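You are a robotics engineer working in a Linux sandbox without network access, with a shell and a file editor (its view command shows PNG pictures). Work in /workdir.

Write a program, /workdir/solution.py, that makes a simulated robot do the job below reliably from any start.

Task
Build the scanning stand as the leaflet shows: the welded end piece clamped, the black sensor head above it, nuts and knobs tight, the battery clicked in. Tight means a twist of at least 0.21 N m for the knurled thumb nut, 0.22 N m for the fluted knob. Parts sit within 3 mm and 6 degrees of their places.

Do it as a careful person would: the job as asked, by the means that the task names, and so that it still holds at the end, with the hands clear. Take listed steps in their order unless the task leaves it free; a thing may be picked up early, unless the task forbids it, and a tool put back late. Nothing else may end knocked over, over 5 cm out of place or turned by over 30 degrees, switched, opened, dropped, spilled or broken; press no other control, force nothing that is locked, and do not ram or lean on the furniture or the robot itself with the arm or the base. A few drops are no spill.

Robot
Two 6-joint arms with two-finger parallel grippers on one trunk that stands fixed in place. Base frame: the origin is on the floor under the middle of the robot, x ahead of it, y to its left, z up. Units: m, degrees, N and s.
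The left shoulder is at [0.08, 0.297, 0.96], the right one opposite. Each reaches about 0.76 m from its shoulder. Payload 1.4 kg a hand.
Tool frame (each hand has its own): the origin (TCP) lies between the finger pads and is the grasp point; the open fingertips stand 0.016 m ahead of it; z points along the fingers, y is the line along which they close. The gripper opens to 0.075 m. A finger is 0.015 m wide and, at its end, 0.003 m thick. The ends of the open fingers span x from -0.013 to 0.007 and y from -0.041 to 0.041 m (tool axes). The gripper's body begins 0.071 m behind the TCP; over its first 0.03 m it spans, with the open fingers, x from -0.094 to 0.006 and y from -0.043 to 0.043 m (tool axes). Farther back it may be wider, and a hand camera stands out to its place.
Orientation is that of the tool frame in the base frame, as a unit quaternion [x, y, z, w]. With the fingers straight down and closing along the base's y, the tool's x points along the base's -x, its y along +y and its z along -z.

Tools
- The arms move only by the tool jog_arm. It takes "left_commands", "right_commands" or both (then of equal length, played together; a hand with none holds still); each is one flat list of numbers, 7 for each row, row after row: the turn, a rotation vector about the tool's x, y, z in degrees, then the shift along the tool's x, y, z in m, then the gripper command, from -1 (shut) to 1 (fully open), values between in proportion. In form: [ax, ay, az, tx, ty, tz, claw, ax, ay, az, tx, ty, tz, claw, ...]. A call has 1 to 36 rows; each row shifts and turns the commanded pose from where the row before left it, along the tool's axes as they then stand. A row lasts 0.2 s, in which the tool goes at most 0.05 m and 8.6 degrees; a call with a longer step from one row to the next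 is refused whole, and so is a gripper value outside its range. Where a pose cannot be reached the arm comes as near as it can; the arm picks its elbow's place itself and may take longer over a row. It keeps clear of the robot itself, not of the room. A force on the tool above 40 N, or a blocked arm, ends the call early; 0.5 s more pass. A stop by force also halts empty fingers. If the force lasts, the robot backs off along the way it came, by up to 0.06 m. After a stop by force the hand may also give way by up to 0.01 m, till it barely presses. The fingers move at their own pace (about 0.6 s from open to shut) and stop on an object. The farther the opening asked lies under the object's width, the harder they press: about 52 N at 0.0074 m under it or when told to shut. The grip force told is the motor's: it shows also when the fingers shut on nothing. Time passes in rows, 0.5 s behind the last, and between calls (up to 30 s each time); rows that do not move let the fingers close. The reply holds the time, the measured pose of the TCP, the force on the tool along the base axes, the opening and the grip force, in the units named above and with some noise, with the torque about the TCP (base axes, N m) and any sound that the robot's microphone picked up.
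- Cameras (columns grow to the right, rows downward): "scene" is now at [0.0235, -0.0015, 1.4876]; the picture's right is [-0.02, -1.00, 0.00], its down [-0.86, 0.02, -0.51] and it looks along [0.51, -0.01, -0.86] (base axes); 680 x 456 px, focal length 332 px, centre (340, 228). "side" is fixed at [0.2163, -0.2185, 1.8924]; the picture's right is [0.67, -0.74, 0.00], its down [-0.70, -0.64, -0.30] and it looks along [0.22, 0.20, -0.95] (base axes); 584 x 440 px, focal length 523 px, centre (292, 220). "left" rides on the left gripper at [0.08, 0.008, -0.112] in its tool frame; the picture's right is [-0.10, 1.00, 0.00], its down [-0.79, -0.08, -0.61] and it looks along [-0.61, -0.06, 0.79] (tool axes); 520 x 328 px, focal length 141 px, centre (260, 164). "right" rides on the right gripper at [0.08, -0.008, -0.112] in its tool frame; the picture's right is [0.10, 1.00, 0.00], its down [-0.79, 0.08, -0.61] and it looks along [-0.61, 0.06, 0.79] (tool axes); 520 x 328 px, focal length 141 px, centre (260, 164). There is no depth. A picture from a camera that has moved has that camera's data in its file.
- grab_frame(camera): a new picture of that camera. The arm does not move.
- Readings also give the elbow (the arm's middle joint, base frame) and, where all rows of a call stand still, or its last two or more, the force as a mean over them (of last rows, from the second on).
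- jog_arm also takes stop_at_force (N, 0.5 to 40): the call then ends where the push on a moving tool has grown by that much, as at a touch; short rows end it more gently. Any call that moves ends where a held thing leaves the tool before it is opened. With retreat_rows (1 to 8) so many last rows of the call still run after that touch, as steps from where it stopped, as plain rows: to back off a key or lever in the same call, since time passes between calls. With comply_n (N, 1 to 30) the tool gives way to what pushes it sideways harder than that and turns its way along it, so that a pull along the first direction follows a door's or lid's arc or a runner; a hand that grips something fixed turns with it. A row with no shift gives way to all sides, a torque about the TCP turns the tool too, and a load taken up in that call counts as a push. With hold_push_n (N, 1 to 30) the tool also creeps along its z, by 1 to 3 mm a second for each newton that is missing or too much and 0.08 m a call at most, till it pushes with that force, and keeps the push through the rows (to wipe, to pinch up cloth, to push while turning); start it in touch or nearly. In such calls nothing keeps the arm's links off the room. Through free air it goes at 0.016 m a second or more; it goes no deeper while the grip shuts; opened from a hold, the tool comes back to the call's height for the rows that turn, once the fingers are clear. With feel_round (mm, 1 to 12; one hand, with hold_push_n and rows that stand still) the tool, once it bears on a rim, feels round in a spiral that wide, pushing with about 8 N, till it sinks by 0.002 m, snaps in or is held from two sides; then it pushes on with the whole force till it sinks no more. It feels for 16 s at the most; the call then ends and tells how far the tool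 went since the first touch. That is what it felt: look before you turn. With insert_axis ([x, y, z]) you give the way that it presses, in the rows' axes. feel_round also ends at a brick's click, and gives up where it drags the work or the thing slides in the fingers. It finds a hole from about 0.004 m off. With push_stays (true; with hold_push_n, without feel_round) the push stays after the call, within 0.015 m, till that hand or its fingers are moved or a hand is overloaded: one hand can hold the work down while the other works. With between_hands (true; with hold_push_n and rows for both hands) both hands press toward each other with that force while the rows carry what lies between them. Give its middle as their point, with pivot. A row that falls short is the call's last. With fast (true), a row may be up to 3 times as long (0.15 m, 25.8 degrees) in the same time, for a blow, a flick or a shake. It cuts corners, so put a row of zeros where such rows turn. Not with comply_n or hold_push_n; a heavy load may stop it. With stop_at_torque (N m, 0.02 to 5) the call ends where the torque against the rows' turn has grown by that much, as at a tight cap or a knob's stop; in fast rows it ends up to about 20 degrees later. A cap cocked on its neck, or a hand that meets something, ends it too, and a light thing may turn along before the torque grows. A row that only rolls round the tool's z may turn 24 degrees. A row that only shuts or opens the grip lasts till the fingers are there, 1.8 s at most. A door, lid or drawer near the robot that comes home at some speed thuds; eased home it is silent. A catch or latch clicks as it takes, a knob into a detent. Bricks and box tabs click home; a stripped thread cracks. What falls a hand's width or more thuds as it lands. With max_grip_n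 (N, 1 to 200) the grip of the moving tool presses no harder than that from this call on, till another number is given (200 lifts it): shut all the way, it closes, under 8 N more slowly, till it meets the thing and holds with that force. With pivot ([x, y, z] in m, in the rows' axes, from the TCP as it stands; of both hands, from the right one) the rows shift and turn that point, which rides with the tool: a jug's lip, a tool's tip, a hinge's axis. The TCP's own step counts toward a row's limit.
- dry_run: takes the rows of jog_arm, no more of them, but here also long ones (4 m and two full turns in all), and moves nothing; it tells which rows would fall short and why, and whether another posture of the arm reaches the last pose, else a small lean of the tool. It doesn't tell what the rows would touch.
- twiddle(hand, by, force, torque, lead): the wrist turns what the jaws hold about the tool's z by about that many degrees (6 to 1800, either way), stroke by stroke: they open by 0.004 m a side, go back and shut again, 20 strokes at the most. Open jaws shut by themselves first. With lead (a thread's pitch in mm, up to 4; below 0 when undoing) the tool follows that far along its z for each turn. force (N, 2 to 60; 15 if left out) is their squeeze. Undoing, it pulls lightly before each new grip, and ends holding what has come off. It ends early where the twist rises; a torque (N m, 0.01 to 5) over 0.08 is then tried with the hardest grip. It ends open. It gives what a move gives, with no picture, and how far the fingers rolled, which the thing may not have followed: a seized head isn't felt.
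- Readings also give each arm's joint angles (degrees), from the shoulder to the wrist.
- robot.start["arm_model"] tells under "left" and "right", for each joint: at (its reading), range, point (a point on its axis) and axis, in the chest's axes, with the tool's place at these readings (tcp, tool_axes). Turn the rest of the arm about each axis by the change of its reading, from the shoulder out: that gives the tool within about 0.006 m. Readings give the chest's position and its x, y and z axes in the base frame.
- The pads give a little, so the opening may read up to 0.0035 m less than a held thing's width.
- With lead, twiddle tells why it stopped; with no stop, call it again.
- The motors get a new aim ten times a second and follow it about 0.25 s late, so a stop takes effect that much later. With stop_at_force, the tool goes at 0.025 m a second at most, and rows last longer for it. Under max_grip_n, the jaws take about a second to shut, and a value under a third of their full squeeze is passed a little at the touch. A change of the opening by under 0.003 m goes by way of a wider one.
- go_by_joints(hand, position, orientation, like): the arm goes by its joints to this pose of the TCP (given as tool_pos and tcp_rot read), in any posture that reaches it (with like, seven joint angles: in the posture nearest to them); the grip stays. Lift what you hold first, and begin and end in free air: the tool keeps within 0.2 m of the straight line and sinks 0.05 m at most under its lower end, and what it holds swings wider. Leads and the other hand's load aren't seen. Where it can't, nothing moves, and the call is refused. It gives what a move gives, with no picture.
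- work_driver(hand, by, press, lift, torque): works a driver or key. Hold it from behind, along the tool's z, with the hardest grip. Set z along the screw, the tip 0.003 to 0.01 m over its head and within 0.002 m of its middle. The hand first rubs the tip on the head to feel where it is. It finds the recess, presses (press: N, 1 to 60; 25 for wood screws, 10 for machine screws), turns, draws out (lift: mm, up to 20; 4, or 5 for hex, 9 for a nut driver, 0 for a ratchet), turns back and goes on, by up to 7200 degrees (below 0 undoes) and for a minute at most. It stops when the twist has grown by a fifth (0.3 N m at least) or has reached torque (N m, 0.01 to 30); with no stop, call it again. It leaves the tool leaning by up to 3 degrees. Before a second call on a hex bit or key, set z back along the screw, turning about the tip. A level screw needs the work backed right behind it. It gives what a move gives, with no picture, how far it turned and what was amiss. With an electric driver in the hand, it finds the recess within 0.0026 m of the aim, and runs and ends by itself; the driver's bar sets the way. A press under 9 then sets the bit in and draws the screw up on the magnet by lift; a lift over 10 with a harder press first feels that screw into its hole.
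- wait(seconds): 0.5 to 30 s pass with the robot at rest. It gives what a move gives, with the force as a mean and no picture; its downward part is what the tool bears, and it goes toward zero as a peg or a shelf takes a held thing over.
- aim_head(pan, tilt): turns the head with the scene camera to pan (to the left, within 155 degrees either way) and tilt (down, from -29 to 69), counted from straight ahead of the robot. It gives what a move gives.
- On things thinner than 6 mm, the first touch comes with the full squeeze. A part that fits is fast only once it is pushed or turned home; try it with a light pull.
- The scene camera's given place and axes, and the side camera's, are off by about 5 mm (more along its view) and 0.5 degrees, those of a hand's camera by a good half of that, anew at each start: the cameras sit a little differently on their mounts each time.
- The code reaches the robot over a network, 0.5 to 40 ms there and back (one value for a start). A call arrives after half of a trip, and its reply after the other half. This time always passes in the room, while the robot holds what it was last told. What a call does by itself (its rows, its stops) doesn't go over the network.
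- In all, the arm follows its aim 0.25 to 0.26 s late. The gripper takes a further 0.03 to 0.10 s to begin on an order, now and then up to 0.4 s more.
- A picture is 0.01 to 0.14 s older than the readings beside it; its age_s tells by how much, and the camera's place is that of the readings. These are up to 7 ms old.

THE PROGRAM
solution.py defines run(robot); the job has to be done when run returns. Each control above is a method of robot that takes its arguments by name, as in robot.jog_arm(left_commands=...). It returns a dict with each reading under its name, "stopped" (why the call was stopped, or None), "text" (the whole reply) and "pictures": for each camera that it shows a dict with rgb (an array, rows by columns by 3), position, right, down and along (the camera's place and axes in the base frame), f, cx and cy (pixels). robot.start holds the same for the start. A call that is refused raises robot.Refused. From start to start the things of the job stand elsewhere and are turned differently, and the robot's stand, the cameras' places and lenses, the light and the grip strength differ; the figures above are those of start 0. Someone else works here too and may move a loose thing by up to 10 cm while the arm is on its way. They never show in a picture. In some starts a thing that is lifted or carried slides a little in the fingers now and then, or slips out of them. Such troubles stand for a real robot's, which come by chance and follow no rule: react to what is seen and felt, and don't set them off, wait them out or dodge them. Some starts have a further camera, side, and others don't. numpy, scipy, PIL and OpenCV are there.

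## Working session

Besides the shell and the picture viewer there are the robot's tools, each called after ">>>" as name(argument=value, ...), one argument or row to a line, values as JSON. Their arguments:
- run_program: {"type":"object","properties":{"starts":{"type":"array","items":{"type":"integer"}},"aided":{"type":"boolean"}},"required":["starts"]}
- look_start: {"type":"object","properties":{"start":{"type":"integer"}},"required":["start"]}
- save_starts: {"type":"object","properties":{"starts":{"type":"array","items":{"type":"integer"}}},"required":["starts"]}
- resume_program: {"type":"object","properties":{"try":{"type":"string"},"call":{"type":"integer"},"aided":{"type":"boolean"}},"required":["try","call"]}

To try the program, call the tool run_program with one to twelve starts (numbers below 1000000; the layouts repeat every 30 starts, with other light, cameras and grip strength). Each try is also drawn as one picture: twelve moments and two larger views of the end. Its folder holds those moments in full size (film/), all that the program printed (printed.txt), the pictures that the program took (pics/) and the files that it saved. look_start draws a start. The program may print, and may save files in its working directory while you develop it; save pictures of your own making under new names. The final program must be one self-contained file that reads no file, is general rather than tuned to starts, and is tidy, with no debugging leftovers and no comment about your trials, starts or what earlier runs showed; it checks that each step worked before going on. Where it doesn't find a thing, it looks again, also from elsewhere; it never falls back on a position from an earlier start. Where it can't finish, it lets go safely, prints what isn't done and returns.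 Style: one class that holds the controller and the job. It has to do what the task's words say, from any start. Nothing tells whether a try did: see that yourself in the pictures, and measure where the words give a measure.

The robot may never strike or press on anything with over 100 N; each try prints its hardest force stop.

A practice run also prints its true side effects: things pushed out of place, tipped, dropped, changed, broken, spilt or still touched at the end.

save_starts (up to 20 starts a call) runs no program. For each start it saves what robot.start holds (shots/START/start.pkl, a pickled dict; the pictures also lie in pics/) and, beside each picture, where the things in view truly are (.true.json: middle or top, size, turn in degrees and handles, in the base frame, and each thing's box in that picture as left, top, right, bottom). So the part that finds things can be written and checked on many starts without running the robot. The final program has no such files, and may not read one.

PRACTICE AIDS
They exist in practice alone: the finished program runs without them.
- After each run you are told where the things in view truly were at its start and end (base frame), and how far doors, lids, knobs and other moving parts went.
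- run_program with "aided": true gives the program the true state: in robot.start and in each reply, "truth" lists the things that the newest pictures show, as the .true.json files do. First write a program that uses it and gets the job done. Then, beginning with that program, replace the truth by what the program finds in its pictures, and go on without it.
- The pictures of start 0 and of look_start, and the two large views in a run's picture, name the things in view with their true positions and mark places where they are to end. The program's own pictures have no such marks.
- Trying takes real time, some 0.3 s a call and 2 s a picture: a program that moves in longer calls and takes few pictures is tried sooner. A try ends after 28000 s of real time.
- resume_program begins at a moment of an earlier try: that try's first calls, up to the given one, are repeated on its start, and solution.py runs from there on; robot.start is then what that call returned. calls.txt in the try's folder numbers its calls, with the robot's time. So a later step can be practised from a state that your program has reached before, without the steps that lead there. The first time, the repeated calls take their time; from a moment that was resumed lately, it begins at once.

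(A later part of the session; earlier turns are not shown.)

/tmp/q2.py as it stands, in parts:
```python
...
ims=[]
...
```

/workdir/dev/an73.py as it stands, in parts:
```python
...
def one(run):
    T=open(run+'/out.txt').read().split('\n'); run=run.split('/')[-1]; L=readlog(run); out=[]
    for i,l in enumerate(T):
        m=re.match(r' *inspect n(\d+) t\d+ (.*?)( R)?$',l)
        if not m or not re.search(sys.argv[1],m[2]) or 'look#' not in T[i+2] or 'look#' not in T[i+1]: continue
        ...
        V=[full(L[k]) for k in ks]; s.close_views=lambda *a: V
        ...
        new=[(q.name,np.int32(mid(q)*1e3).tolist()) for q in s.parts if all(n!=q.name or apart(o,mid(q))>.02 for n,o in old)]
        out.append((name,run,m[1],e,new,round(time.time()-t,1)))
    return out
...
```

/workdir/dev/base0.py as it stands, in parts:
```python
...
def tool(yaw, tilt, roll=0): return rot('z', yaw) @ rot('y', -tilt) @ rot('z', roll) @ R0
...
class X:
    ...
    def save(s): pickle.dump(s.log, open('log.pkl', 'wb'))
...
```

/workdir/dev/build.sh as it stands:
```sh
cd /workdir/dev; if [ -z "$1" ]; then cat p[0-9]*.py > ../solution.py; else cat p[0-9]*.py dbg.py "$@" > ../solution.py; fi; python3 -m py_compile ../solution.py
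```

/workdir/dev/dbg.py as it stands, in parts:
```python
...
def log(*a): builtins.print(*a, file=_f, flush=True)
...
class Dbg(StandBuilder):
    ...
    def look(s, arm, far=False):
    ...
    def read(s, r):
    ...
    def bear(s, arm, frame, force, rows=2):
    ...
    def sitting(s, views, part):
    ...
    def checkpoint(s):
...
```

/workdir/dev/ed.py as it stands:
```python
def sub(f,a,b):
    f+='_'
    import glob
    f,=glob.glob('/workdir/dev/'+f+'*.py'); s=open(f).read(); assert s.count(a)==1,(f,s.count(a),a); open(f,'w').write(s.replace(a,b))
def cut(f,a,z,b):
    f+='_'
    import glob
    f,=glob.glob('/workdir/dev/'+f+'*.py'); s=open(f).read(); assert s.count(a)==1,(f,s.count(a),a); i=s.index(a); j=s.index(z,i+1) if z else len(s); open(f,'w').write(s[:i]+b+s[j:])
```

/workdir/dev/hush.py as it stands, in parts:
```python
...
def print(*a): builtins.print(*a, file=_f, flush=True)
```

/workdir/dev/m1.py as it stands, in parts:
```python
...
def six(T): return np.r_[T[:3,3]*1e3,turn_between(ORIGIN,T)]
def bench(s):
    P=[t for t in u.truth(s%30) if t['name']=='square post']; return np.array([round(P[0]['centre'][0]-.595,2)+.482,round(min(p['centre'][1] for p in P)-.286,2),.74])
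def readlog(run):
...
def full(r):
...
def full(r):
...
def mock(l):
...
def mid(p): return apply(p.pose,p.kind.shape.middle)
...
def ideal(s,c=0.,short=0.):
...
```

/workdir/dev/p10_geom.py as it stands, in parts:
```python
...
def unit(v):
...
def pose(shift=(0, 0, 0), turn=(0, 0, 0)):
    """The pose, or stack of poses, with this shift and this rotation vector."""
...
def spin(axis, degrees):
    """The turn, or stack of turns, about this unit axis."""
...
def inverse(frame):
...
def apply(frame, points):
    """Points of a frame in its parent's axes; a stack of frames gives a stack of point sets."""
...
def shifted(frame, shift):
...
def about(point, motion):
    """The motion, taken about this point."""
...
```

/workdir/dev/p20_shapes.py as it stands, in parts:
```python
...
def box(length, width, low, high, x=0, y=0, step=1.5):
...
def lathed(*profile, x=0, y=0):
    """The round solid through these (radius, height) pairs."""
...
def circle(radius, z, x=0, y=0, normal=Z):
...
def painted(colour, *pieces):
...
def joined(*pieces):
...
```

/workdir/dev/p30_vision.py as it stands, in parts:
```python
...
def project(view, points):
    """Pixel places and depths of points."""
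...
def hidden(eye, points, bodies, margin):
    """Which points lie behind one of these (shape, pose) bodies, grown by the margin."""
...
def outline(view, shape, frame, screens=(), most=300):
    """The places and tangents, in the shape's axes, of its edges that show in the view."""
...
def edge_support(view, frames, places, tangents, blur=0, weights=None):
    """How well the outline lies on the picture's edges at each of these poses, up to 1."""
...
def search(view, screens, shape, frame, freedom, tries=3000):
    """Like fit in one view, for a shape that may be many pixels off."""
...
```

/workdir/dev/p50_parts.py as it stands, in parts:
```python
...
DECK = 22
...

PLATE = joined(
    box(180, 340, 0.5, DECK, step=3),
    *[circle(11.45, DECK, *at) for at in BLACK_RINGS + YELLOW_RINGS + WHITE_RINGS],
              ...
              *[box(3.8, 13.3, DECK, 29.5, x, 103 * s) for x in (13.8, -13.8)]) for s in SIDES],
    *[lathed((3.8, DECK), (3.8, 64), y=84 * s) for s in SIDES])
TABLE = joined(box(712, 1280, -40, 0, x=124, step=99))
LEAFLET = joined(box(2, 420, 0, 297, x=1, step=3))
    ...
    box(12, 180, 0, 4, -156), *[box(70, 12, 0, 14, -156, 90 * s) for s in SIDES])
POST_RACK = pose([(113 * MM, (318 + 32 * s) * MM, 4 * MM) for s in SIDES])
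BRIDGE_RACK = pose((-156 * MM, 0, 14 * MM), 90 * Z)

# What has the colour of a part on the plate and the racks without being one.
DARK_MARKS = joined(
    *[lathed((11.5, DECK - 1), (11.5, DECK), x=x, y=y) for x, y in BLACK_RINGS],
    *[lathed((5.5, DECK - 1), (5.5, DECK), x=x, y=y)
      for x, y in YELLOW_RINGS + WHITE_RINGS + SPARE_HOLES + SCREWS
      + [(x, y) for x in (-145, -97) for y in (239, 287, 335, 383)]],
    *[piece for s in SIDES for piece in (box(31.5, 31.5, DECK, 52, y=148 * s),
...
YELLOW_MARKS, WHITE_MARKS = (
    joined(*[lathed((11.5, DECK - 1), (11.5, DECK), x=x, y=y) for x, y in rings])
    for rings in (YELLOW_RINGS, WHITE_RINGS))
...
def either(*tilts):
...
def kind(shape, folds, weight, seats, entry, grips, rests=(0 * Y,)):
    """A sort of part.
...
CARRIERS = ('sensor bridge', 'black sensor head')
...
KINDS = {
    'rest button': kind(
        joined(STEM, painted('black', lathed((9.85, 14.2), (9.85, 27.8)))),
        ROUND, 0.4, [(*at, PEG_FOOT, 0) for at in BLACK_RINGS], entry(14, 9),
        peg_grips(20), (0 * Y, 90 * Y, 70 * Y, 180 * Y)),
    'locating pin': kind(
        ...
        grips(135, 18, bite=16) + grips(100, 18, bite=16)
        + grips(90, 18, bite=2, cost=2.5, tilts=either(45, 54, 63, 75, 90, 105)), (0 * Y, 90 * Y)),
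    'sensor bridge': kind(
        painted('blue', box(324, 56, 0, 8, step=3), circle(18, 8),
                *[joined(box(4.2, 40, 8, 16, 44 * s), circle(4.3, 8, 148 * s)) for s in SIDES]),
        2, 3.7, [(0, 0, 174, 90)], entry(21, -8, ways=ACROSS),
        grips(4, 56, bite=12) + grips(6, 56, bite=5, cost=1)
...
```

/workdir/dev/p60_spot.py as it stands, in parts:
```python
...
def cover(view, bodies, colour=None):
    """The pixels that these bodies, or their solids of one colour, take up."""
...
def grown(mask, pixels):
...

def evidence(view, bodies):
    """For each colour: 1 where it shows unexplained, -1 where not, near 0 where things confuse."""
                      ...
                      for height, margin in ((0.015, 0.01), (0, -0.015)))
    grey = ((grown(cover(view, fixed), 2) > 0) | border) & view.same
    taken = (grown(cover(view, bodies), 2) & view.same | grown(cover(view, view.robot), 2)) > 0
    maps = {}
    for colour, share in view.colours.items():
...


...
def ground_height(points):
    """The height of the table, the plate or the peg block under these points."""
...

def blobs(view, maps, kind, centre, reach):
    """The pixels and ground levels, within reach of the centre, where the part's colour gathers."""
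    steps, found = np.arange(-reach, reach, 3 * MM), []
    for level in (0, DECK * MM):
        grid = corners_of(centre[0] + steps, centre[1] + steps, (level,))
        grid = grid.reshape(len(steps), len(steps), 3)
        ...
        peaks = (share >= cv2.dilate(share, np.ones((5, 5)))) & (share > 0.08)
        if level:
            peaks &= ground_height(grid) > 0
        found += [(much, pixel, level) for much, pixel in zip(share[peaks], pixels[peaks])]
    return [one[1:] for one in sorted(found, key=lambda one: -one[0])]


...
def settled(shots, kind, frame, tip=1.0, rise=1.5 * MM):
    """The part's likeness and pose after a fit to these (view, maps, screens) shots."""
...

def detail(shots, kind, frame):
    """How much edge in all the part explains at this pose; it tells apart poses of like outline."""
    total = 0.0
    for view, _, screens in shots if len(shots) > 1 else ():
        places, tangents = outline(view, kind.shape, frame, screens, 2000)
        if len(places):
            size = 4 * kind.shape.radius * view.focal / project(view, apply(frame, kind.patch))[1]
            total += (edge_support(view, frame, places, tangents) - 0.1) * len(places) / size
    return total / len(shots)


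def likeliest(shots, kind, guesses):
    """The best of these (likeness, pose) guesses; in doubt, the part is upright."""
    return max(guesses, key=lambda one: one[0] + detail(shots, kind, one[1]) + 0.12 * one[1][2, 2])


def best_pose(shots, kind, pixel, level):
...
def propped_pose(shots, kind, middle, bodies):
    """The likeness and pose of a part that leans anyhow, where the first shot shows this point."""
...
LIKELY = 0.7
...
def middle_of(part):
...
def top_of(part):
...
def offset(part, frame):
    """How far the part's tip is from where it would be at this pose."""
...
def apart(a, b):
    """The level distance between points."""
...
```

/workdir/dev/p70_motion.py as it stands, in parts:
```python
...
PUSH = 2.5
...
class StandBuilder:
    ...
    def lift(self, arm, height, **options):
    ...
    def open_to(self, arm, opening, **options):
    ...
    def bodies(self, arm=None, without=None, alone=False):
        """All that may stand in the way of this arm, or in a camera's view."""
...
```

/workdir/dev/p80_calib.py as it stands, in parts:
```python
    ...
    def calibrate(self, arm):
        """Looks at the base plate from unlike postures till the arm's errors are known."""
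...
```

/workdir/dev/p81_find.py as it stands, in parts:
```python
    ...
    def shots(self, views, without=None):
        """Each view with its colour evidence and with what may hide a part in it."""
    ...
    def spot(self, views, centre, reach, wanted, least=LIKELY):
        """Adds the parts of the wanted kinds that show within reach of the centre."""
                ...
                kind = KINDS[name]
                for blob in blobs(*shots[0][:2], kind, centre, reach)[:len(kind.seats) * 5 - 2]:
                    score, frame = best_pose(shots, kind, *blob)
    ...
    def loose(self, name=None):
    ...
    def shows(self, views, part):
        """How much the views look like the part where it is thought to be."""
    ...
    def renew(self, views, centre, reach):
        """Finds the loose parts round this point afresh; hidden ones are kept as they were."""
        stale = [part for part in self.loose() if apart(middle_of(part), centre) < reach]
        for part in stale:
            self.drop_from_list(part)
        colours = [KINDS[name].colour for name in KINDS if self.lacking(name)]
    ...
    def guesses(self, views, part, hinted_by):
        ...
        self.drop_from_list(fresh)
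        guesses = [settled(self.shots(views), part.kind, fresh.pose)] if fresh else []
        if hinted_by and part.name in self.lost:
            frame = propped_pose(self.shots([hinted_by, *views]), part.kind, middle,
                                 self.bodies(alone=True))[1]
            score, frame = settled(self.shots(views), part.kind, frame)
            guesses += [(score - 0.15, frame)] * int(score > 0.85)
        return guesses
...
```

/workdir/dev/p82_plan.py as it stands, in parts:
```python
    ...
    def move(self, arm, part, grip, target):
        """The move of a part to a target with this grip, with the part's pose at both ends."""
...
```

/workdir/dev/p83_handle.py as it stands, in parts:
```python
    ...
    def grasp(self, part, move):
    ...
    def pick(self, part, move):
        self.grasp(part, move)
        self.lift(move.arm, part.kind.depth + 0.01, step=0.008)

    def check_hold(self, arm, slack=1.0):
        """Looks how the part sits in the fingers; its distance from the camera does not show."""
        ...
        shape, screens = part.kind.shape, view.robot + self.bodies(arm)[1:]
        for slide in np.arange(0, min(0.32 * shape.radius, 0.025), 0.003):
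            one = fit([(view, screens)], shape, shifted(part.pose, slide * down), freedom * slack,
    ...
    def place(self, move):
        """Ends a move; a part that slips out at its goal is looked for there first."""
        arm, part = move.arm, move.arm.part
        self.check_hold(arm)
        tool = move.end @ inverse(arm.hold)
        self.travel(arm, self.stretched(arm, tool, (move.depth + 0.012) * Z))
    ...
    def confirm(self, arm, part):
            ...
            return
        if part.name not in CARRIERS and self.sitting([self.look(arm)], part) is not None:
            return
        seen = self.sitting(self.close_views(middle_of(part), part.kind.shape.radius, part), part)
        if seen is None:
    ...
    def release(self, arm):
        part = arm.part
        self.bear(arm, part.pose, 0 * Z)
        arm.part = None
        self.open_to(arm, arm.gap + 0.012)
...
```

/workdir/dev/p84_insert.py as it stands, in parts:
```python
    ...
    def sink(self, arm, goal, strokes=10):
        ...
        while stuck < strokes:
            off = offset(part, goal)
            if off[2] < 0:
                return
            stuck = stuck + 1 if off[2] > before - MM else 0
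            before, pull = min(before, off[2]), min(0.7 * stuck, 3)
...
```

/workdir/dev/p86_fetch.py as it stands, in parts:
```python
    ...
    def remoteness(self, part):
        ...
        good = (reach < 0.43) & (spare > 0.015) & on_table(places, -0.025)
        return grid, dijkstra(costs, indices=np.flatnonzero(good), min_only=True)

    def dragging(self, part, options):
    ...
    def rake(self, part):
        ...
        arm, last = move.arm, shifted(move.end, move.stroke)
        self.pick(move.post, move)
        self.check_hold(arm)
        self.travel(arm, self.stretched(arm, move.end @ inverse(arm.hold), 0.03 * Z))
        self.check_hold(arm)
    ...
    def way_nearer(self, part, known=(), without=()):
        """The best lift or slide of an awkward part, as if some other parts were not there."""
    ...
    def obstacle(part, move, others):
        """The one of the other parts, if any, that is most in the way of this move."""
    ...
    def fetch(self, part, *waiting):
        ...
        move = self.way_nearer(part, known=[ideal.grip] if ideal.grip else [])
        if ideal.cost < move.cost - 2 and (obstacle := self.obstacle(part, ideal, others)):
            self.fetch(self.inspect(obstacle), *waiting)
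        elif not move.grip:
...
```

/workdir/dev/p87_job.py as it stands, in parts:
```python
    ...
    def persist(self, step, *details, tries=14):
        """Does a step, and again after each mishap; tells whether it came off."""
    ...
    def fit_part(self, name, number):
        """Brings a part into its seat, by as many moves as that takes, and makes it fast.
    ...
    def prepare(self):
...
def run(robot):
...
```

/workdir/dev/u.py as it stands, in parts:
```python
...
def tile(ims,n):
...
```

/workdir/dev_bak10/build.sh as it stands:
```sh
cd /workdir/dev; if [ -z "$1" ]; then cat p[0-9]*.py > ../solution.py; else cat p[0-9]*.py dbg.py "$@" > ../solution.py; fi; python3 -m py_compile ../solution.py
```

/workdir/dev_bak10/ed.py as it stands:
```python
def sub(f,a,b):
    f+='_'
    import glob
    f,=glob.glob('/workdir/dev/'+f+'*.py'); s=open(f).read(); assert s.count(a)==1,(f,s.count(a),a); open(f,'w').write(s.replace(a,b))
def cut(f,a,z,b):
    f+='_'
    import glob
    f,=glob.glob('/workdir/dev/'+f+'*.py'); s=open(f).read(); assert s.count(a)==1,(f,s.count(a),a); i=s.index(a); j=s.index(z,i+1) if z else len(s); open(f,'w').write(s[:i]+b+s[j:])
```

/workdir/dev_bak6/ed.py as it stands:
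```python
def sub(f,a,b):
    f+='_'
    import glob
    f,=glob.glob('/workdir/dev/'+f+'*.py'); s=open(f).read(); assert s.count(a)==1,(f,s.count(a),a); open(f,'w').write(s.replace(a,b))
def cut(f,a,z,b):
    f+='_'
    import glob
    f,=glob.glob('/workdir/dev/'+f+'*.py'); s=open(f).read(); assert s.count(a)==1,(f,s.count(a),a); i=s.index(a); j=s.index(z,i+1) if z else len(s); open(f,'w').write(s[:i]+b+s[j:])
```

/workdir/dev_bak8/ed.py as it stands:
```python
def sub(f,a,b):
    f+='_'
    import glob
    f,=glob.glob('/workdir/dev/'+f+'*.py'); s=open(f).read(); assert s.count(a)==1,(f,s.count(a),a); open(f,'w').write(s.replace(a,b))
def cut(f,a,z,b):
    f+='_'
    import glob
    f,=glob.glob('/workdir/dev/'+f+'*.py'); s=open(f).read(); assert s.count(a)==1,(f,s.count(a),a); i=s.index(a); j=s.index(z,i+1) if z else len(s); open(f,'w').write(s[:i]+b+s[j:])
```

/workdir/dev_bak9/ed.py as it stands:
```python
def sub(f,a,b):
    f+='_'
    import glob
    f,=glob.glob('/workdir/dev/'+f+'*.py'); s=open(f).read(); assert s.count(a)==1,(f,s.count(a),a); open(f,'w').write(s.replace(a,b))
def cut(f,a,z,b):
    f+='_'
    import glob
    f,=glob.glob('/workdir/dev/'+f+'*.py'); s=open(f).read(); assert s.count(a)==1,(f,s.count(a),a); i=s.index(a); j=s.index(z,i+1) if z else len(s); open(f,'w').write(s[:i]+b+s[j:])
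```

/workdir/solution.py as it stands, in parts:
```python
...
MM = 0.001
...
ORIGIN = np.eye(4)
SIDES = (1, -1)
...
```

```bash
cd /workdir/dev; export PYTHONPATH=.:$PYTHONPATH OMP_NUM_THREADS=1; grep -n "scene#" ../runs/047_start132/out.txt | sed -n 4,12p | tr '\n' ' '; cat > /tmp/e.py <<'E'
from ed import *
sub('p60','''    grey = ((grown(cover(view, fixed), 2) > 0) | border) & view.same
    taken = (grown(cover(view, bodies), 2) & view.same | grown(cover(view, view.robot), 2)) > 0
''','''    grey = ((grown(cover(view, fixed), 2) > 0) | border) & view.same & ~pale_on_plate(view, bodies)
    bridges = [(shape, frame) for shape, frame in bodies if shape is BRIDGE]
    things = (cover(view, [(BRIDGE_MARKS if shape is BRIDGE else shape, frame)
                           for shape, frame in bodies])
              | cover(view, bridges) & (view.colours['blue'] > 0.3))
    taken = (grown(things, 2) & view.same | grown(cover(view, view.robot), 2)) > 0
''')
sub('p60','''def evidence(view, bodies):''','''def pale_on_plate(view, bodies):
    """Which pixels of the plate's plain top are paler than it is round about."""
    marks = [(shape, ORIGIN) for shape in (DARK_MARKS, YELLOW_MARKS, WHITE_MARKS, STUDS)]
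    plain = np.float32(1 - grown(1 - cover(view, [(PLATE_TOP, ORIGIN)])
                                 | cover(view, marks + bodies + view.robot), 2))
    light = np.log(cv2.GaussianBlur(view.rgb.mean(2), (0, 0), 0.7) + view.floor)
    size = (int(0.09 * view.focal / view.pose[2, 3]) + 1,) * 2
    return plain * (light - cv2.blur(light * plain, size) / (cv2.blur(plain, size) + 1e-6)) > 0.1


def evidence(view, bodies):''')
sub('p50','''PLATE = joined(
''','''STUDS = joined(*[lathed((3.8, DECK), (3.8, 64), y=84 * s) for s in SIDES])
PLATE_TOP = joined(box(176, 336, DECK - 1, DECK))
PLATE = joined(
''')
sub('p50','''    *[lathed((3.8, DECK), (3.8, 64), y=84 * s) for s in SIDES])
TABLE''','''    STUDS)
TABLE''')
sub('p50','''        painted('blue', box(324, 56, 0, 8, step=3), circle(18, 8),
                *[joined(box(4.2, 40, 8, 16, 44 * s), circle(4.3, 8, 148 * s)) for s in SIDES]),
        2, 3.7,''','''        BRIDGE, 2, 3.7,''')
sub('p50','''POST_RACK =''','''BRIDGE = painted('blue', box(324, 56, 0, 8, step=3), circle(18, 8),
                 *[joined(box(4.2, 40, 8, 16, 44 * s), circle(4.3, 8, 148 * s)) for s in SIDES])
POST_RACK =''')
sub('p50','''# What has the colour of a part on the plate and the racks without being one.
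''','''# What has the colour of a part on the bridge, the plate and the racks without being one.
BRIDGE_MARKS = joined(box(93, 40, 8, 16),
                      *[lathed((5, 7), (5, 8), x=148 * s) for s in SIDES])
''')
sub('p60','''def blobs(view, maps, kind, centre, reach):
    """The pixels and ground levels, within reach of the centre, where the part's colour gathers."""
    steps, found = np.arange(-reach, reach, 3 * MM), []
    for level in (0, DECK * MM):
''','''def blobs(view, maps, screens, kind, centre, reach):
    """The pixels and ground levels, within reach of the centre, where the part's colour gathers."""
    steps, found = np.arange(-reach, reach, 3 * MM), []
    bridges = [frame for shape, frame in screens if shape is BRIDGE and kind.shape.radius < 0.04]
    for level, bridge in [(0, None), (DECK * MM, None)] + [(one[2, 3] + 8 * MM, one)
                                                           for one in bridges]:
''')
sub('p60','''        if level:
            peaks &= ground_height(grid) > 0
''','''        if bridge is not None:
            peaks &= (np.abs(apply(inverse(bridge), grid)) < BRIDGE.points.max(0)).all(-1)
        elif level:
            peaks &= ground_height(grid) > 0
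''')
sub('p81','blobs(*shots[0][:2], kind','blobs(*shots[0], kind')
cut('p60','def detail(','def likeliest','''def detail(shots, kind, frame):
    """How much edge and bare stem the part explains at this pose; it tells like poses apart."""
    total, body = 0.0, [(kind.shape, frame)]
    for view, maps, screens in shots if len(shots) > 1 else ():
        places, tangents = outline(view, kind.shape, frame, screens, 2000)
        if len(places):
            size = 4 * kind.shape.radius * view.focal / project(view, apply(frame, kind.patch))[1]
            total += (edge_support(view, frame, places, tangents) - 0.1) * len(places) / size
        if kind.round and frame[2, 2] < 0.9:
            stem = maps['steel'][cover(view, body) > cover(view, body, kind.colour)]
            unseen = hidden(view.pose[:3, 3], apply(frame, kind.shape.marks), screens, 0).mean()
            total += 0.6 * ((stem > 0.5).sum() / (len(stem) + 5) - 0.5) * (len(stem) > 0) - unseen / 2
    return total / len(shots)


''')
sub('p81','''        guesses = [settled(self.shots(views), part.kind, fresh.pose)] if fresh else []
''','''        shots, kind = self.shots(views), part.kind
        guesses = [settled(shots, kind, fresh.pose)] if fresh else []
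        if fresh and kind.round and abs(fresh.pose[2, 2]) < 0.9:
            turns = about(apply(fresh.pose, kind.patch), spin(Z, np.arange(0, 360, 30)))
            guesses += [settled(shots, kind, turn @ fresh.pose, 8, 3 * MM) for turn in turns]
''')
sub('p81','''            frame = propped_pose(self.shots([hinted_by, *views]), part.kind, middle,
                                 self.bodies(alone=True))[1]
            score, frame = settled(self.shots(views), part.kind, frame)
''','''            frame = propped_pose(self.shots([hinted_by]) + shots, kind, middle,
                                 self.bodies(alone=True))[1]
            score, frame = settled(shots, kind, frame)
''')
sub('p84','''            off = offset(part, goal)
            if part.kind.thread and 0.003 < apart(off, 0) < 0.009:
                self.bear(arm, shifted(goal, off), 3 * unit(off * (1, 1, 0)) - PUSH * Z, 3)
''','''        off = offset(part, goal)
        if part.kind.thread and 0.003 < apart(off, 0) < 0.009:
            self.bear(arm, shifted(goal, off), 3 * unit(off * (1, 1, 0)) - PUSH * Z, 3)
''')
sub('p83','''        if part.name not in CARRIERS and self.sitting([self.look(arm)], part) is not None:
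            return
''','''        plain = part.name not in CARRIERS and not part.kind.thread
        if plain and self.sitting([self.look(arm)], part) is not None:
            return
''')
sub('p86','''min_only=True)
''','''min_only=True).clip(0, 9)
''')
E
python3 /tmp/e.py; cat > /tmp/q4.py <<'E'
exec(open('m1.py').read())
L=readlog('047_start132'); ims=[]
sc=[k for k,l in enumerate(L) if l.cam=='scene']; k0=[k for k in sc if k>167][0]; k1=sc[-1]
for k,col,at in ((166,'white',None),(167,'white',None),(k0,'white',(0,0,.02)),(k1,'black',(0,.05,.15))):
    s=mock(L[k]); s.parts=[Record(name=n,kind=KINDS[n],pose=f,seat=se,score=2,berthed=False) for n,f,se in L[k].parts if not(KINDS[n].colour==col and se is None and abs(f[1,3])<.2)]
    v=full(L[k]); (_,m,_),=s.shots([v]); q=tuple(map(float,project(v,np.array(at or (0,0.03,.02)))[0]))
    for im in (v.rgb,np.dstack([m[col]*127+128]*3)): ims.append(cv2.resize(cv2.getRectSubPix(im,(220,150),q),None,fx=1.5,fy=1.5).clip(0,255).astype(np.uint8))
    n=len(s.parts); name='reference target' if col=='white' else 'fluted knob'; s.spot([v],0.1*X,.64,[name],least=.25); print(k,[(p.name,six(p.pose).round(),round(p.score,2)) for p in s.parts[n:]])
u.save('a',u.tile(ims,4))
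E
rm -f ../v/*; python3 /tmp/q4.py; python3 /tmp/q2.py 2>/dev/null | grep -v "^135\|^270" | cut -c1-45; python3 /tmp/q4.py >/dev/null
```

```text
600:  scene#144 696:  scene#165 705:    scene#168 751:    scene#205 797:    scene#242 843:    scene#279 889:    scene#316 896:  scene#319 917:  scene#326 166 [('reference target', array([-80.00, 114.00,  22.00,   1.00,  -0.00,   2.00]), np.float64(0.89))]
167 [('reference target', array([-69.00, 104.00,  22.00,   0.00,  -0.00,  -3.00]), np.float64(1.26))]
168 [('reference target', array([-86.00, 103.00,  22.00,   0.00,  -0.00,  -0.00]), np.float64(1.15))]
477 [('fluted knob', array([ 171.00, -145.00,    0.00,   -0.00,   -0.00,    0.00]), np.float64(1.22))]
047_start139 (18, 19)
0 1.25 -0.23 [-140.00  137.00   12.00] [-0.15
45 0.51 -0.54 [-139.00  121.00    6.00] [0.09
90 0.94 -0.24 [-129.00  111.00    9.00] [-0.4
180 1.12 0.49 [-100.00  124.00    9.00] [0.3,
047_start139 (53, 54)
0 1.38 -0.19 [-136.00  138.00    3.00] [0.1, 
45 0.38 -0.59 [-136.00  123.00    3.00] [0.08
90 0.86 -0.29 [-129.00  113.00    5.00] [0.04
180 1.03 0.47 [-101.00  123.00    8.00] [0.88
047_start132 (145, 146)
0 1.41 0.18 [-140.00   67.00    5.00] [nan, 0
45 1.63 0.19 [-119.00   78.00   -2.00] [nan, 
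90 1.31 0.32 [-107.00   88.00    0.00] [0.94,
180 0.47 -0.18 [-131.00  122.00    4.00] [0.0
```

View /workdir/v/a.png

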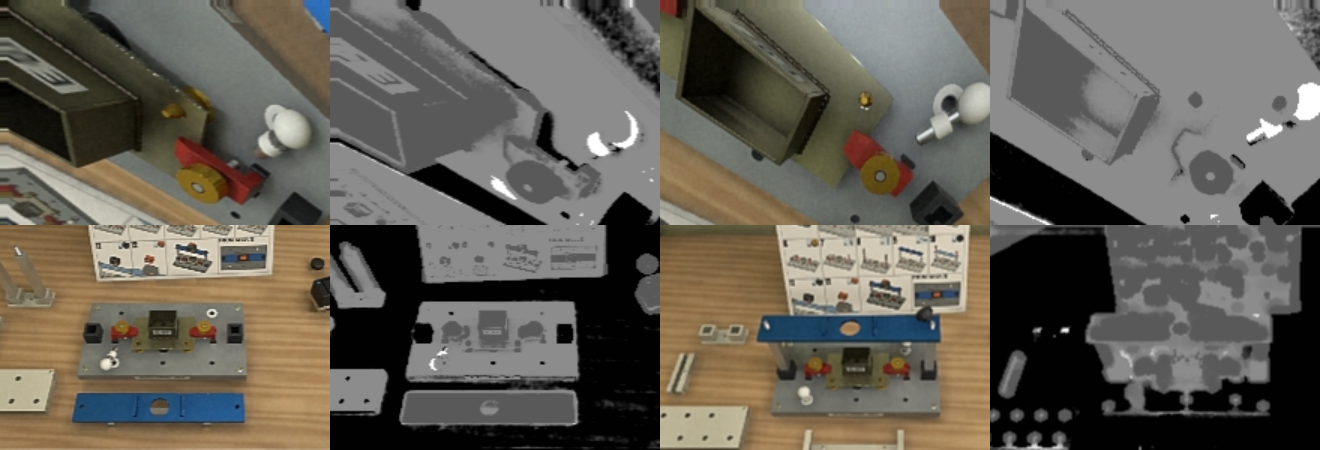

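```bash
cd /workdir/dev; export PYTHONPATH=.:$PYTHONPATH OMP_NUM_THREADS=1; python3 - <<'E'
s=open('an73.py').read()
s=s.replace("out.append((name,run,m[1],e,new,round(time.time()-t,1)))","out.append((name[-6:],run[:3]+run[9:],ks[0],e,new,re.findall(r'true-mine (\\[[^\\]]*\\])',me[0]) if me else 'was lost',round(time.time()-t,1)))")
open('an73.py','w').write(s)
E
timeout 570 python3 an73.py 'button|pin|target|knob' 047 2>&1 | cut -c1-170 | tail -50
```

```text
233 2.682832618025751
target 047132 145 [-14.2 -12.9   0.3] [] ['[14.0 11.8 -0.7]'] 2.8
target 047132 166 [  56.3 -106.3  -31.8] [] was lost 2.4
target 047132 206 [  69.5 -113.1  -23.9] [] was lost 2.6
target 047132 243 [  56.8 -105.9  -32.6] [] was lost 3.9
d knob 047132 444 [ -18.8  135.2 -195.5] [('fluted knob', [18, -135, 195])] was lost 3.5
d knob 047132 473 [ 0.0  0.0  0.0] [('fluted knob', [-19, 67, 32])] was lost 2.7
button 047133 24 [ 0.0  0.0  0.0] [('fluted knob', [-155, 0, 11])] was lost 6.0
button 047135 15 [-174.9  -71.3    1.1] [] ['[ 0.1 -0.2 -0.2]'] 4.1
ng pin 047135 42 [-86.7 -13.0  -0.6] [] ['[-0.8 -0.5 -0.2]'] 1.5
d knob 047135 224 [-63.1  39.0  -0.2] [] [] 2.5
d knob 047138 243 [-90.4  17.8   0.6] [] [] 1.9
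button 047139 18 [-13.1   4.7   0.4] [] ['[13.1 -4.9  0.5]'] 5.9
button 047139 36 [  49.7 -172.6    5.2] [] ['[-162.6  300.6    4.8]'] 4.3
button 047139 49 [ 127.2 -134.2   -8.7] [] was lost 2.8
button 047139 53 [-10.7   4.7  -1.0] [] ['[11.4 -4.6  2.0]'] 2.5
button 047139 55 [-103.3 -215.2  -15.8] [] was lost 3.2
button 047139 59 [-103.9 -214.6  -13.8] [] was lost 4.1
button 047139 81 [-144.7   21.4    3.4] [] ['[ 0.1 -0.8  0.6]'] 2.3
button 047139 133 [-0.0  0.0  0.0] [('rest button', [-35, 215, 10])] ['[ 0.3 -0.1 -0.1]'] 5.3
button 047140 28 [ 0.0  0.0  0.0] [('locating pin', [-209, -6, 20])] was lost 3.4
d knob 047140 288 [-191.3  -58.7    0.4] [] [] 2.7
d knob 047141 246 [ 0.0 -0.0 -0.0] [('fluted knob', [-159, 116, 17])] [] 3.8
button 047142 45 [-99.2 -74.2   0.6] [] ['[ 0.6 -0.5  0.0]'] 2.6
d knob 047142 224 [-138.8   -2.1   -0.1] [] [] 1.8
button 047143 20 [-139.4 -105.2    9.6] [] ['[404.4 376.2   4.4]'] 1.6
```

```bash
cd /workdir/dev; export PYTHONPATH=.:$PYTHONPATH OMP_NUM_THREADS=1; cat > /tmp/q5.py <<'E'
exec(open('m1.py').read())
ims=[]
for run,k,col,at in (('047_start133',24,'black',(-.155,0,.02)),('047_start133',25,'black',(-.155,0,.02)),('047_start140',28,'brass',(-.209,0,.02)),('047_start140',29,'brass',(-.209,0,.02))):
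    L=readlog(run); s=mock(L[k]); s.parts=[Record(name=n,kind=KINDS[n],pose=f,seat=se,score=2,berthed=False) for n,f,se in L[k].parts]
    print([(p.name,six(p.pose).round()) for p in s.parts if apart(mid(p),np.array(at))<.08])
    v=full(L[k]); (_,m,_),=s.shots([v]); q=tuple(map(float,project(v,np.array(at))[0]))
    for im in (v.rgb,np.dstack([m[col]*127+128]*3)): ims.append(cv2.resize(cv2.getRectSubPix(im,(160,110),q),None,fx=1.6,fy=1.6).clip(0,255).astype(np.uint8))
u.save('a',u.tile(ims,4))
E
rm -f ../v/*; python3 /tmp/q5.py
```

```text
[('sensor bridge', array([-156.00,    1.00,   12.00,    1.00,    2.00,   90.00])), ('rest button', array([-154.00,  -43.00,   10.00,  126.00,    2.00, -126.00]))]
[('sensor bridge', array([-156.00,    1.00,   12.00,    1.00,    2.00,   90.00])), ('rest button', array([-154.00,  -43.00,   10.00,  126.00,    2.00, -126.00]))]
[('sensor bridge', array([-155.00,   -1.00,   11.00,    1.00,    0.00,   90.00])), ('rest button', array([-236.00,  -17.00,    0.00,   -0.00,   -0.00,   -0.00]))]
[('sensor bridge', array([-155.00,   -1.00,   11.00,    1.00,    0.00,   90.00])), ('rest button', array([-236.00,  -17.00,    0.00,   -0.00,   -0.00,   -0.00]))]
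```

View /workdir/v/a.png

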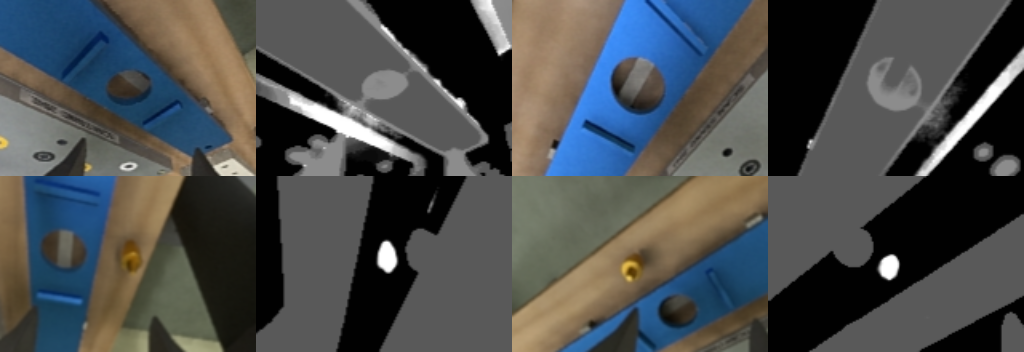

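```bash
cd /workdir/dev; export PYTHONPATH=.:$PYTHONPATH OMP_NUM_THREADS=1; cat > /tmp/e.py <<'E'
from ed import *
sub('p81','''        stale = [part for part in self.loose() if apart(middle_of(part), centre) < reach]
''','''        stale = [part for part in self.loose() if apart(middle_of(part), centre) < reach
                 and (part.kind.shape is not BRIDGE or self.shows(views, part) < LIKELY)]
''')
sub('p86','''        if ideal.cost < move.cost - 2 and (obstacle := self.obstacle(part, ideal, others)):
''','''        obstacle = ideal.cost < move.cost - 2 and self.obstacle(part, ideal, others)
        if obstacle and (not move.grip or self.way_nearer(obstacle).grip):
''')
E
python3 /tmp/e.py; rm -f ../v/*; python3 show.py 047_start140 post 64,65,66,68,76 90
```

```text
(no output)
```

View /workdir/v/a.png

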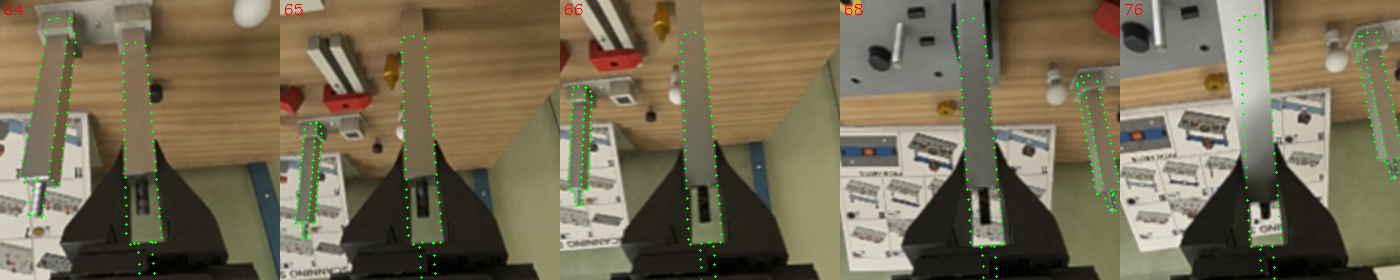

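```bash
cd /workdir/dev; export PYTHONPATH=.:$PYTHONPATH OMP_NUM_THREADS=1; cat > an79.py <<'E'
# replays the hold checks of posts: the slide found, against the logged result
exec(open('m1.py').read())
import re
def one(run):
    T=open(run+'/out.txt').read().split('\n'); run=run.split('/')[-1]; L=readlog(run); out=[]; name=None
    for i,l in enumerate(T):
        m=re.match(r' *pick n\d+ t\d+ (.*?) (left|right)',l)
        if m: name=m[1]
        if 'hold found' in l and 'look#' in T[i-1] and name and re.search(sys.argv[1],name) and 'place n' in T[i-2]:
            k=int(re.search(r'look#(\d+)',T[i-1])[1]); s=mock(L[k]); v=full(L[k]); a=s.arms[L[k].cam=='right']
            s.parts=[Record(name=n,kind=KINDS[n],pose=F,seat=st) for n,F,st in L[k].parts]
            a.part=min(s.parts,key=lambda p:np.linalg.norm((p.pose-a.tool@a.hold)[:3,3])); s.look=lambda arm: v; P=a.part.pose.copy()
            s.check_hold(a); out.append((run[:3]+run[9:],k,round((a.part.pose-P)[2,3]*1e3)))
    return out
from multiprocessing import Pool
R=sum(Pool(2).map(one,[r for r in sorted(sum([glob.glob(f'/workdir/runs/{a}*') for a in sys.argv[2:]],[])) if glob.glob(r+'/out.txt')],1),[])
print(len(R),[r for r in R if abs(r[2])>3])
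E
python3 an79.py 'post|bridge|piece|head' 047 041 040 039; sed -i 's/np.arange(0, min(0.32 \* shape.radius, 0.025), 0.003)/np.arange(0, top_of(part) - apply(part.pose, arm.grip.point)[2], 0.003)/' p83_handle.py;  python3 an79.py 'post|bridge|piece|head' 047 041 040 039
```

```text
154 [('04181', 208, -6), ('047138', 237, -6)]multiprocessing.pool.RemoteTraceback: 
"""
Traceback (most recent call last):
  File "/workdir/dev/an79.py", line 13, in one
    s.check_hold(a); out.append((run[:3]+run[9:],k,round((a.part.pose-P)[2,3]*1e3)))
    ~~~~~~~~~~~~^^^
  File "<string>", line 1928, in check_hold
ValueError: max() iterable argument is empty
"""

The above exception was the direct cause of the following exception:

Traceback (most recent call last):
  File "/workdir/dev/an79.py", line 16, in <module>
    R=sum(Pool(2).map(one,[r for r in sorted(sum([glob.glob(f'/workdir/runs/{a}*') for a in sys.argv[2:]],[])) if glob.glob(r+'/out.txt')],1),[])
          ~~~~~~~~~~~^^^^^^^^^^^^^^^^^^^^^^^^^^^^^^^^^^^^^^^^^^^^^^^^^^^^^^^^^^^^^^^^^^^^^^^^^^^^^^^^^^^^^^^^^^^^^^^^^^^^^^^^^^^^^^^^^^^^^^^^
ValueError: max() iterable argument is empty
```

```bash
cd /workdir/dev; export PYTHONPATH=.:$PYTHONPATH OMP_NUM_THREADS=1; cat > /tmp/e.py <<'E'
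from ed import *
sub('p83','''        for slide in np.arange(0, top_of(part) - apply(part.pose, arm.grip.point)[2], 0.003):
''','''        most = 0.06 if part.name == 'square post' else min(0.32 * shape.radius, 0.025)
        for slide in np.arange(0, most, 0.003):
''')
E
python3 /tmp/e.py; python3 an79.py 'post' 047 041 040 039 038 037 036;  cat > /tmp/q6.py <<'E'
exec(open('m1.py').read())
L=readlog('047_start140'); ims=[]
for k in (63,64,65):
    s=mock(L[k]); v=full(L[k]); a=s.arms[0]; sh=KINDS['square post'].shape
    ims.append(cv2.resize(v.rgb[60:290,180:330],None,fx=2,fy=2,interpolation=cv2.INTER_CUBIC).clip(0,255).astype(np.uint8))
    if k==63: continue
    P=a.tool@a.hold; print(k,[round(float(edge_support(v,F,*outline(v,sh,F,v.robot),1)),2) for d in range(0,66,4) for F in [shifted(P,-d*MM*Z)]])
u.save('a',u.tile(ims,3))
E
rm -f ../v/*; python3 /tmp/q6.py
```

```text
101 [('047140', 64, -35), ('047140', 66, -34), ('047140', 263, -51)]
64 [0.29, 0.22, 0.2, 0.23, 0.19, 0.2, 0.19, 0.21, 0.21, 0.32, 0.22, 0.2, 0.17, 0.14, 0.11, 0.15, 0.14]
65 [0.29, 0.21, 0.2, 0.21, 0.16, 0.2, 0.22, 0.24, 0.26, 0.36, 0.26, 0.2, 0.16, 0.14, 0.14, 0.15, 0.14]
```

View /workdir/v/a.png

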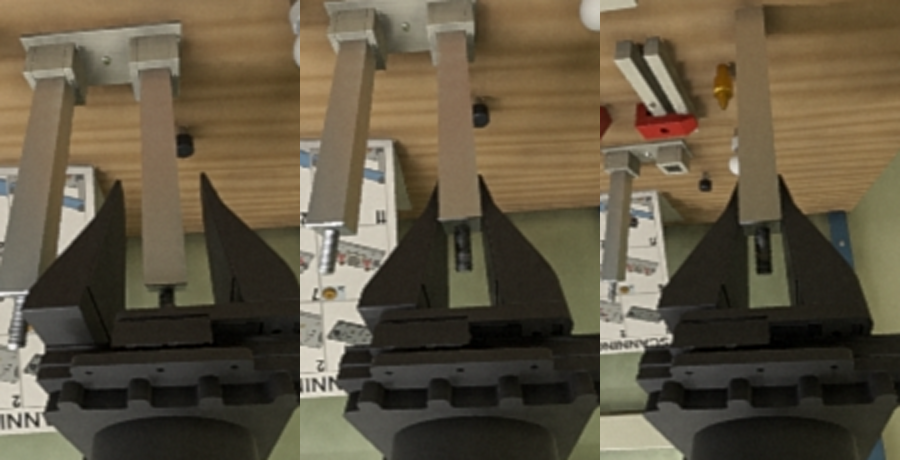

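```bash
cd /workdir/dev; export PYTHONPATH=.:$PYTHONPATH OMP_NUM_THREADS=1; cat > /tmp/e.py <<'E'
from ed import *
sub('p83','''        most = 0.06 if part.name == 'square post' else min(0.32 * shape.radius, 0.025)
        for slide in np.arange(0, most, 0.003):
''','''        most = 0.06 if part.name == 'square post' else 0.32 * shape.radius
        for slide in np.arange(0, np.clip(top_of(part) + 0.016 - arm.tool[2, 3], MM, most), 0.003):
''')
sub('p83','''        self.grasp(part, move)
        self.lift(move.arm, part.kind.depth + 0.01, step=0.008)
''','''        """Takes a part up, and once more as far as it has slid in the fingers."""
        self.grasp(part, move)
        clear = middle_of(part)[2] + part.kind.depth + 0.01
        for _ in range(2):
            if middle_of(part)[2] < clear - 0.007:
                self.lift(move.arm, clear - middle_of(part)[2], step=0.008)
                self.check_hold(move.arm)
''')
sub('p83','''        arm, part = move.arm, move.arm.part
        self.check_hold(arm)
''','''        arm, part = move.arm, move.arm.part
''')
sub('p83','''        part = arm.part
        targets = targets or''','''        part = arm.part
        self.check_hold(arm)
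        targets = targets or''')
sub('p86','''        self.pick(move.post, move)
        self.check_hold(arm)
''','''        self.pick(move.post, move)
''')
sub('p60','''            total += 0.6 * ((stem > 0.5).sum() / (len(stem) + 5) - 0.5) * (len(stem) > 0) - unseen / 2
''','''            total += 0.6 * np.sum((stem > 0.5) - 0.5) / (len(stem) + 5) - unseen / 2
''')
sub('p50',"""tilts=either(45, 54, 63, 75, 90, 105)), (0 * Y, 90 * Y)),""","""tilts=either(45, 54, 63, 75, 90, 105)),
        (0 * Y, 90 * Y)),""")
E
python3 /tmp/e.py; grep -n "def check_hold" -A8 dbg.py | cut -c1-200; grep -n "def place" -A8 dbg.py | cut -c1-220; grep -n "def follow\|def travel\|def send" dbg.py
cat > e16.py <<'E'
class Over(BaseException): pass
class Clumsy(Dbg):
    todo=0; luck=None
    def follow(s,arm,path,free=True,**o):
        if Clumsy.todo and arm.part and free and sys._getframe(1).f_code.co_name=='travel':
            Clumsy.todo=0; f=Clumsy.luck.uniform(.15,1); Dbg.follow(s,arm,path[:int(f*len(path))+1])
            log('DROP',arm.part.name,round(f,2),middle_of(arm.part)*1e3); s.open_to(arm,arm.gap+.008); s.open_to(arm,0)
            path=path[int(f*len(path)):]
        return Dbg.follow(s,arm,path,free,**o)
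def run(robot):
    global BENCH,sys
    import sys
    P=[t['centre'] for t in robot.start.get('truth') or [] if t['name']=='square post']
    BENCH=np.array([round(P[0][0]-.595,2)+.482,round(min(p[1] for p in P)-.286,2),.74]); log('bench',BENCH*1e3)
    Clumsy.luck=R=np.random.default_rng(int(robot.start['pictures']['scene']['rgb'].sum()))
    s=Clumsy(robot); N=list(KINDS); end=[0]
    def capped(*a):
        if s.robot.t>end[0]: raise Over
        s.checkpoint(); s.fit_part(*a)
    try:
        s.prepare(); [s.calibrate(a) for a in s.arms]
        names=N[:5] if R.random()<SHARE else N[5:]
        for n in names: s.persist(s.lay_out,n,tries=2)
        for n in names:
            for i in range(len(KINDS[n].seats)):
                Clumsy.todo=R.random()<CHANCE[N.index(n)]; end[0]=s.robot.t+600; t=s.robot.t; d=Clumsy.todo
                try: ok=s.persist(capped,n,i,tries=5)
                except Over: ok=False
                log('STEP',n,i,'drop' if d else '','ok' if ok else 'FAILED',round(s.robot.t-t))
                if not ok or s.robot.t>CAP: return
        log('END',s.robot.t)
    except Exception: log(traceback.format_exc())
CAP=3000; SHARE=.4; CHANCE=[.3,.4,.6,1,.7,.7,.9,.5,.7,.5,.8]
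E
sh build.sh e16.py; awk 'length>100' p[0-9]*.py
```

```text
57:    def check_hold(s, arm, slack=1.):
58-        b = super().check_hold(arm, slack); g = getattr(s, 'goal', ORIGIN)
59-        log('  ' * s.depth + 'hold', short(b), '>', np.r_[offset(arm.part, g) * 1e3, turn_between(g, arm.part.pose)], f'{arm.force[2]:.1f}'); return b
60-    def sitting(s, views, part):
61-        r = super().sitting(views, part)
62-        log('  ' * s.depth + f'sitting {part.name} {r is not None}', '' if r is None else np.r_[-offset(part, r) * 1e3, turn_between(part.pose, r)], s.true(part)); return r
63-    def true(s, part):
64-        T = [(np.array(t['centre']) - BENCH, t['yaw']) for t in s.robot.truth if t['name'] == part.name]
65-        c, y = min(T, key=lambda t: np.linalg.norm(t[0] - middle_of(part)), default=(None, 0))
54:    def place(s, move):
55-        s.goal = move.end; a = move.arm
56-        log('  ' * s.depth + f'place n{s.robot.n} t{s.robot.t:.0f} gap {a.gap*1e3:.1f} force', a.force, 'hold err', six(a.hold @ a.grip.tool)); super().place(move)
57-    def check_hold(s, arm, slack=1.):
58-        b = super().check_hold(arm, slack); g = getattr(s, 'goal', ORIGIN)
59-        log('  ' * s.depth + 'hold', short(b), '>', np.r_[offset(arm.part, g) * 1e3, turn_between(g, arm.part.pose)], f'{arm.force[2]:.1f}'); return b
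60-    def sitting(s, views, part):
61-        r = super().sitting(views, part)
62-        log('  ' * s.depth + f'sitting {part.name} {r is not None}', '' if r is None else np.r_[-offset(part, r) * 1e3, turn_between(part.pose, r)], s.true(part)); return r
45:    def follow(s, arm, path, free=True, **o):
```

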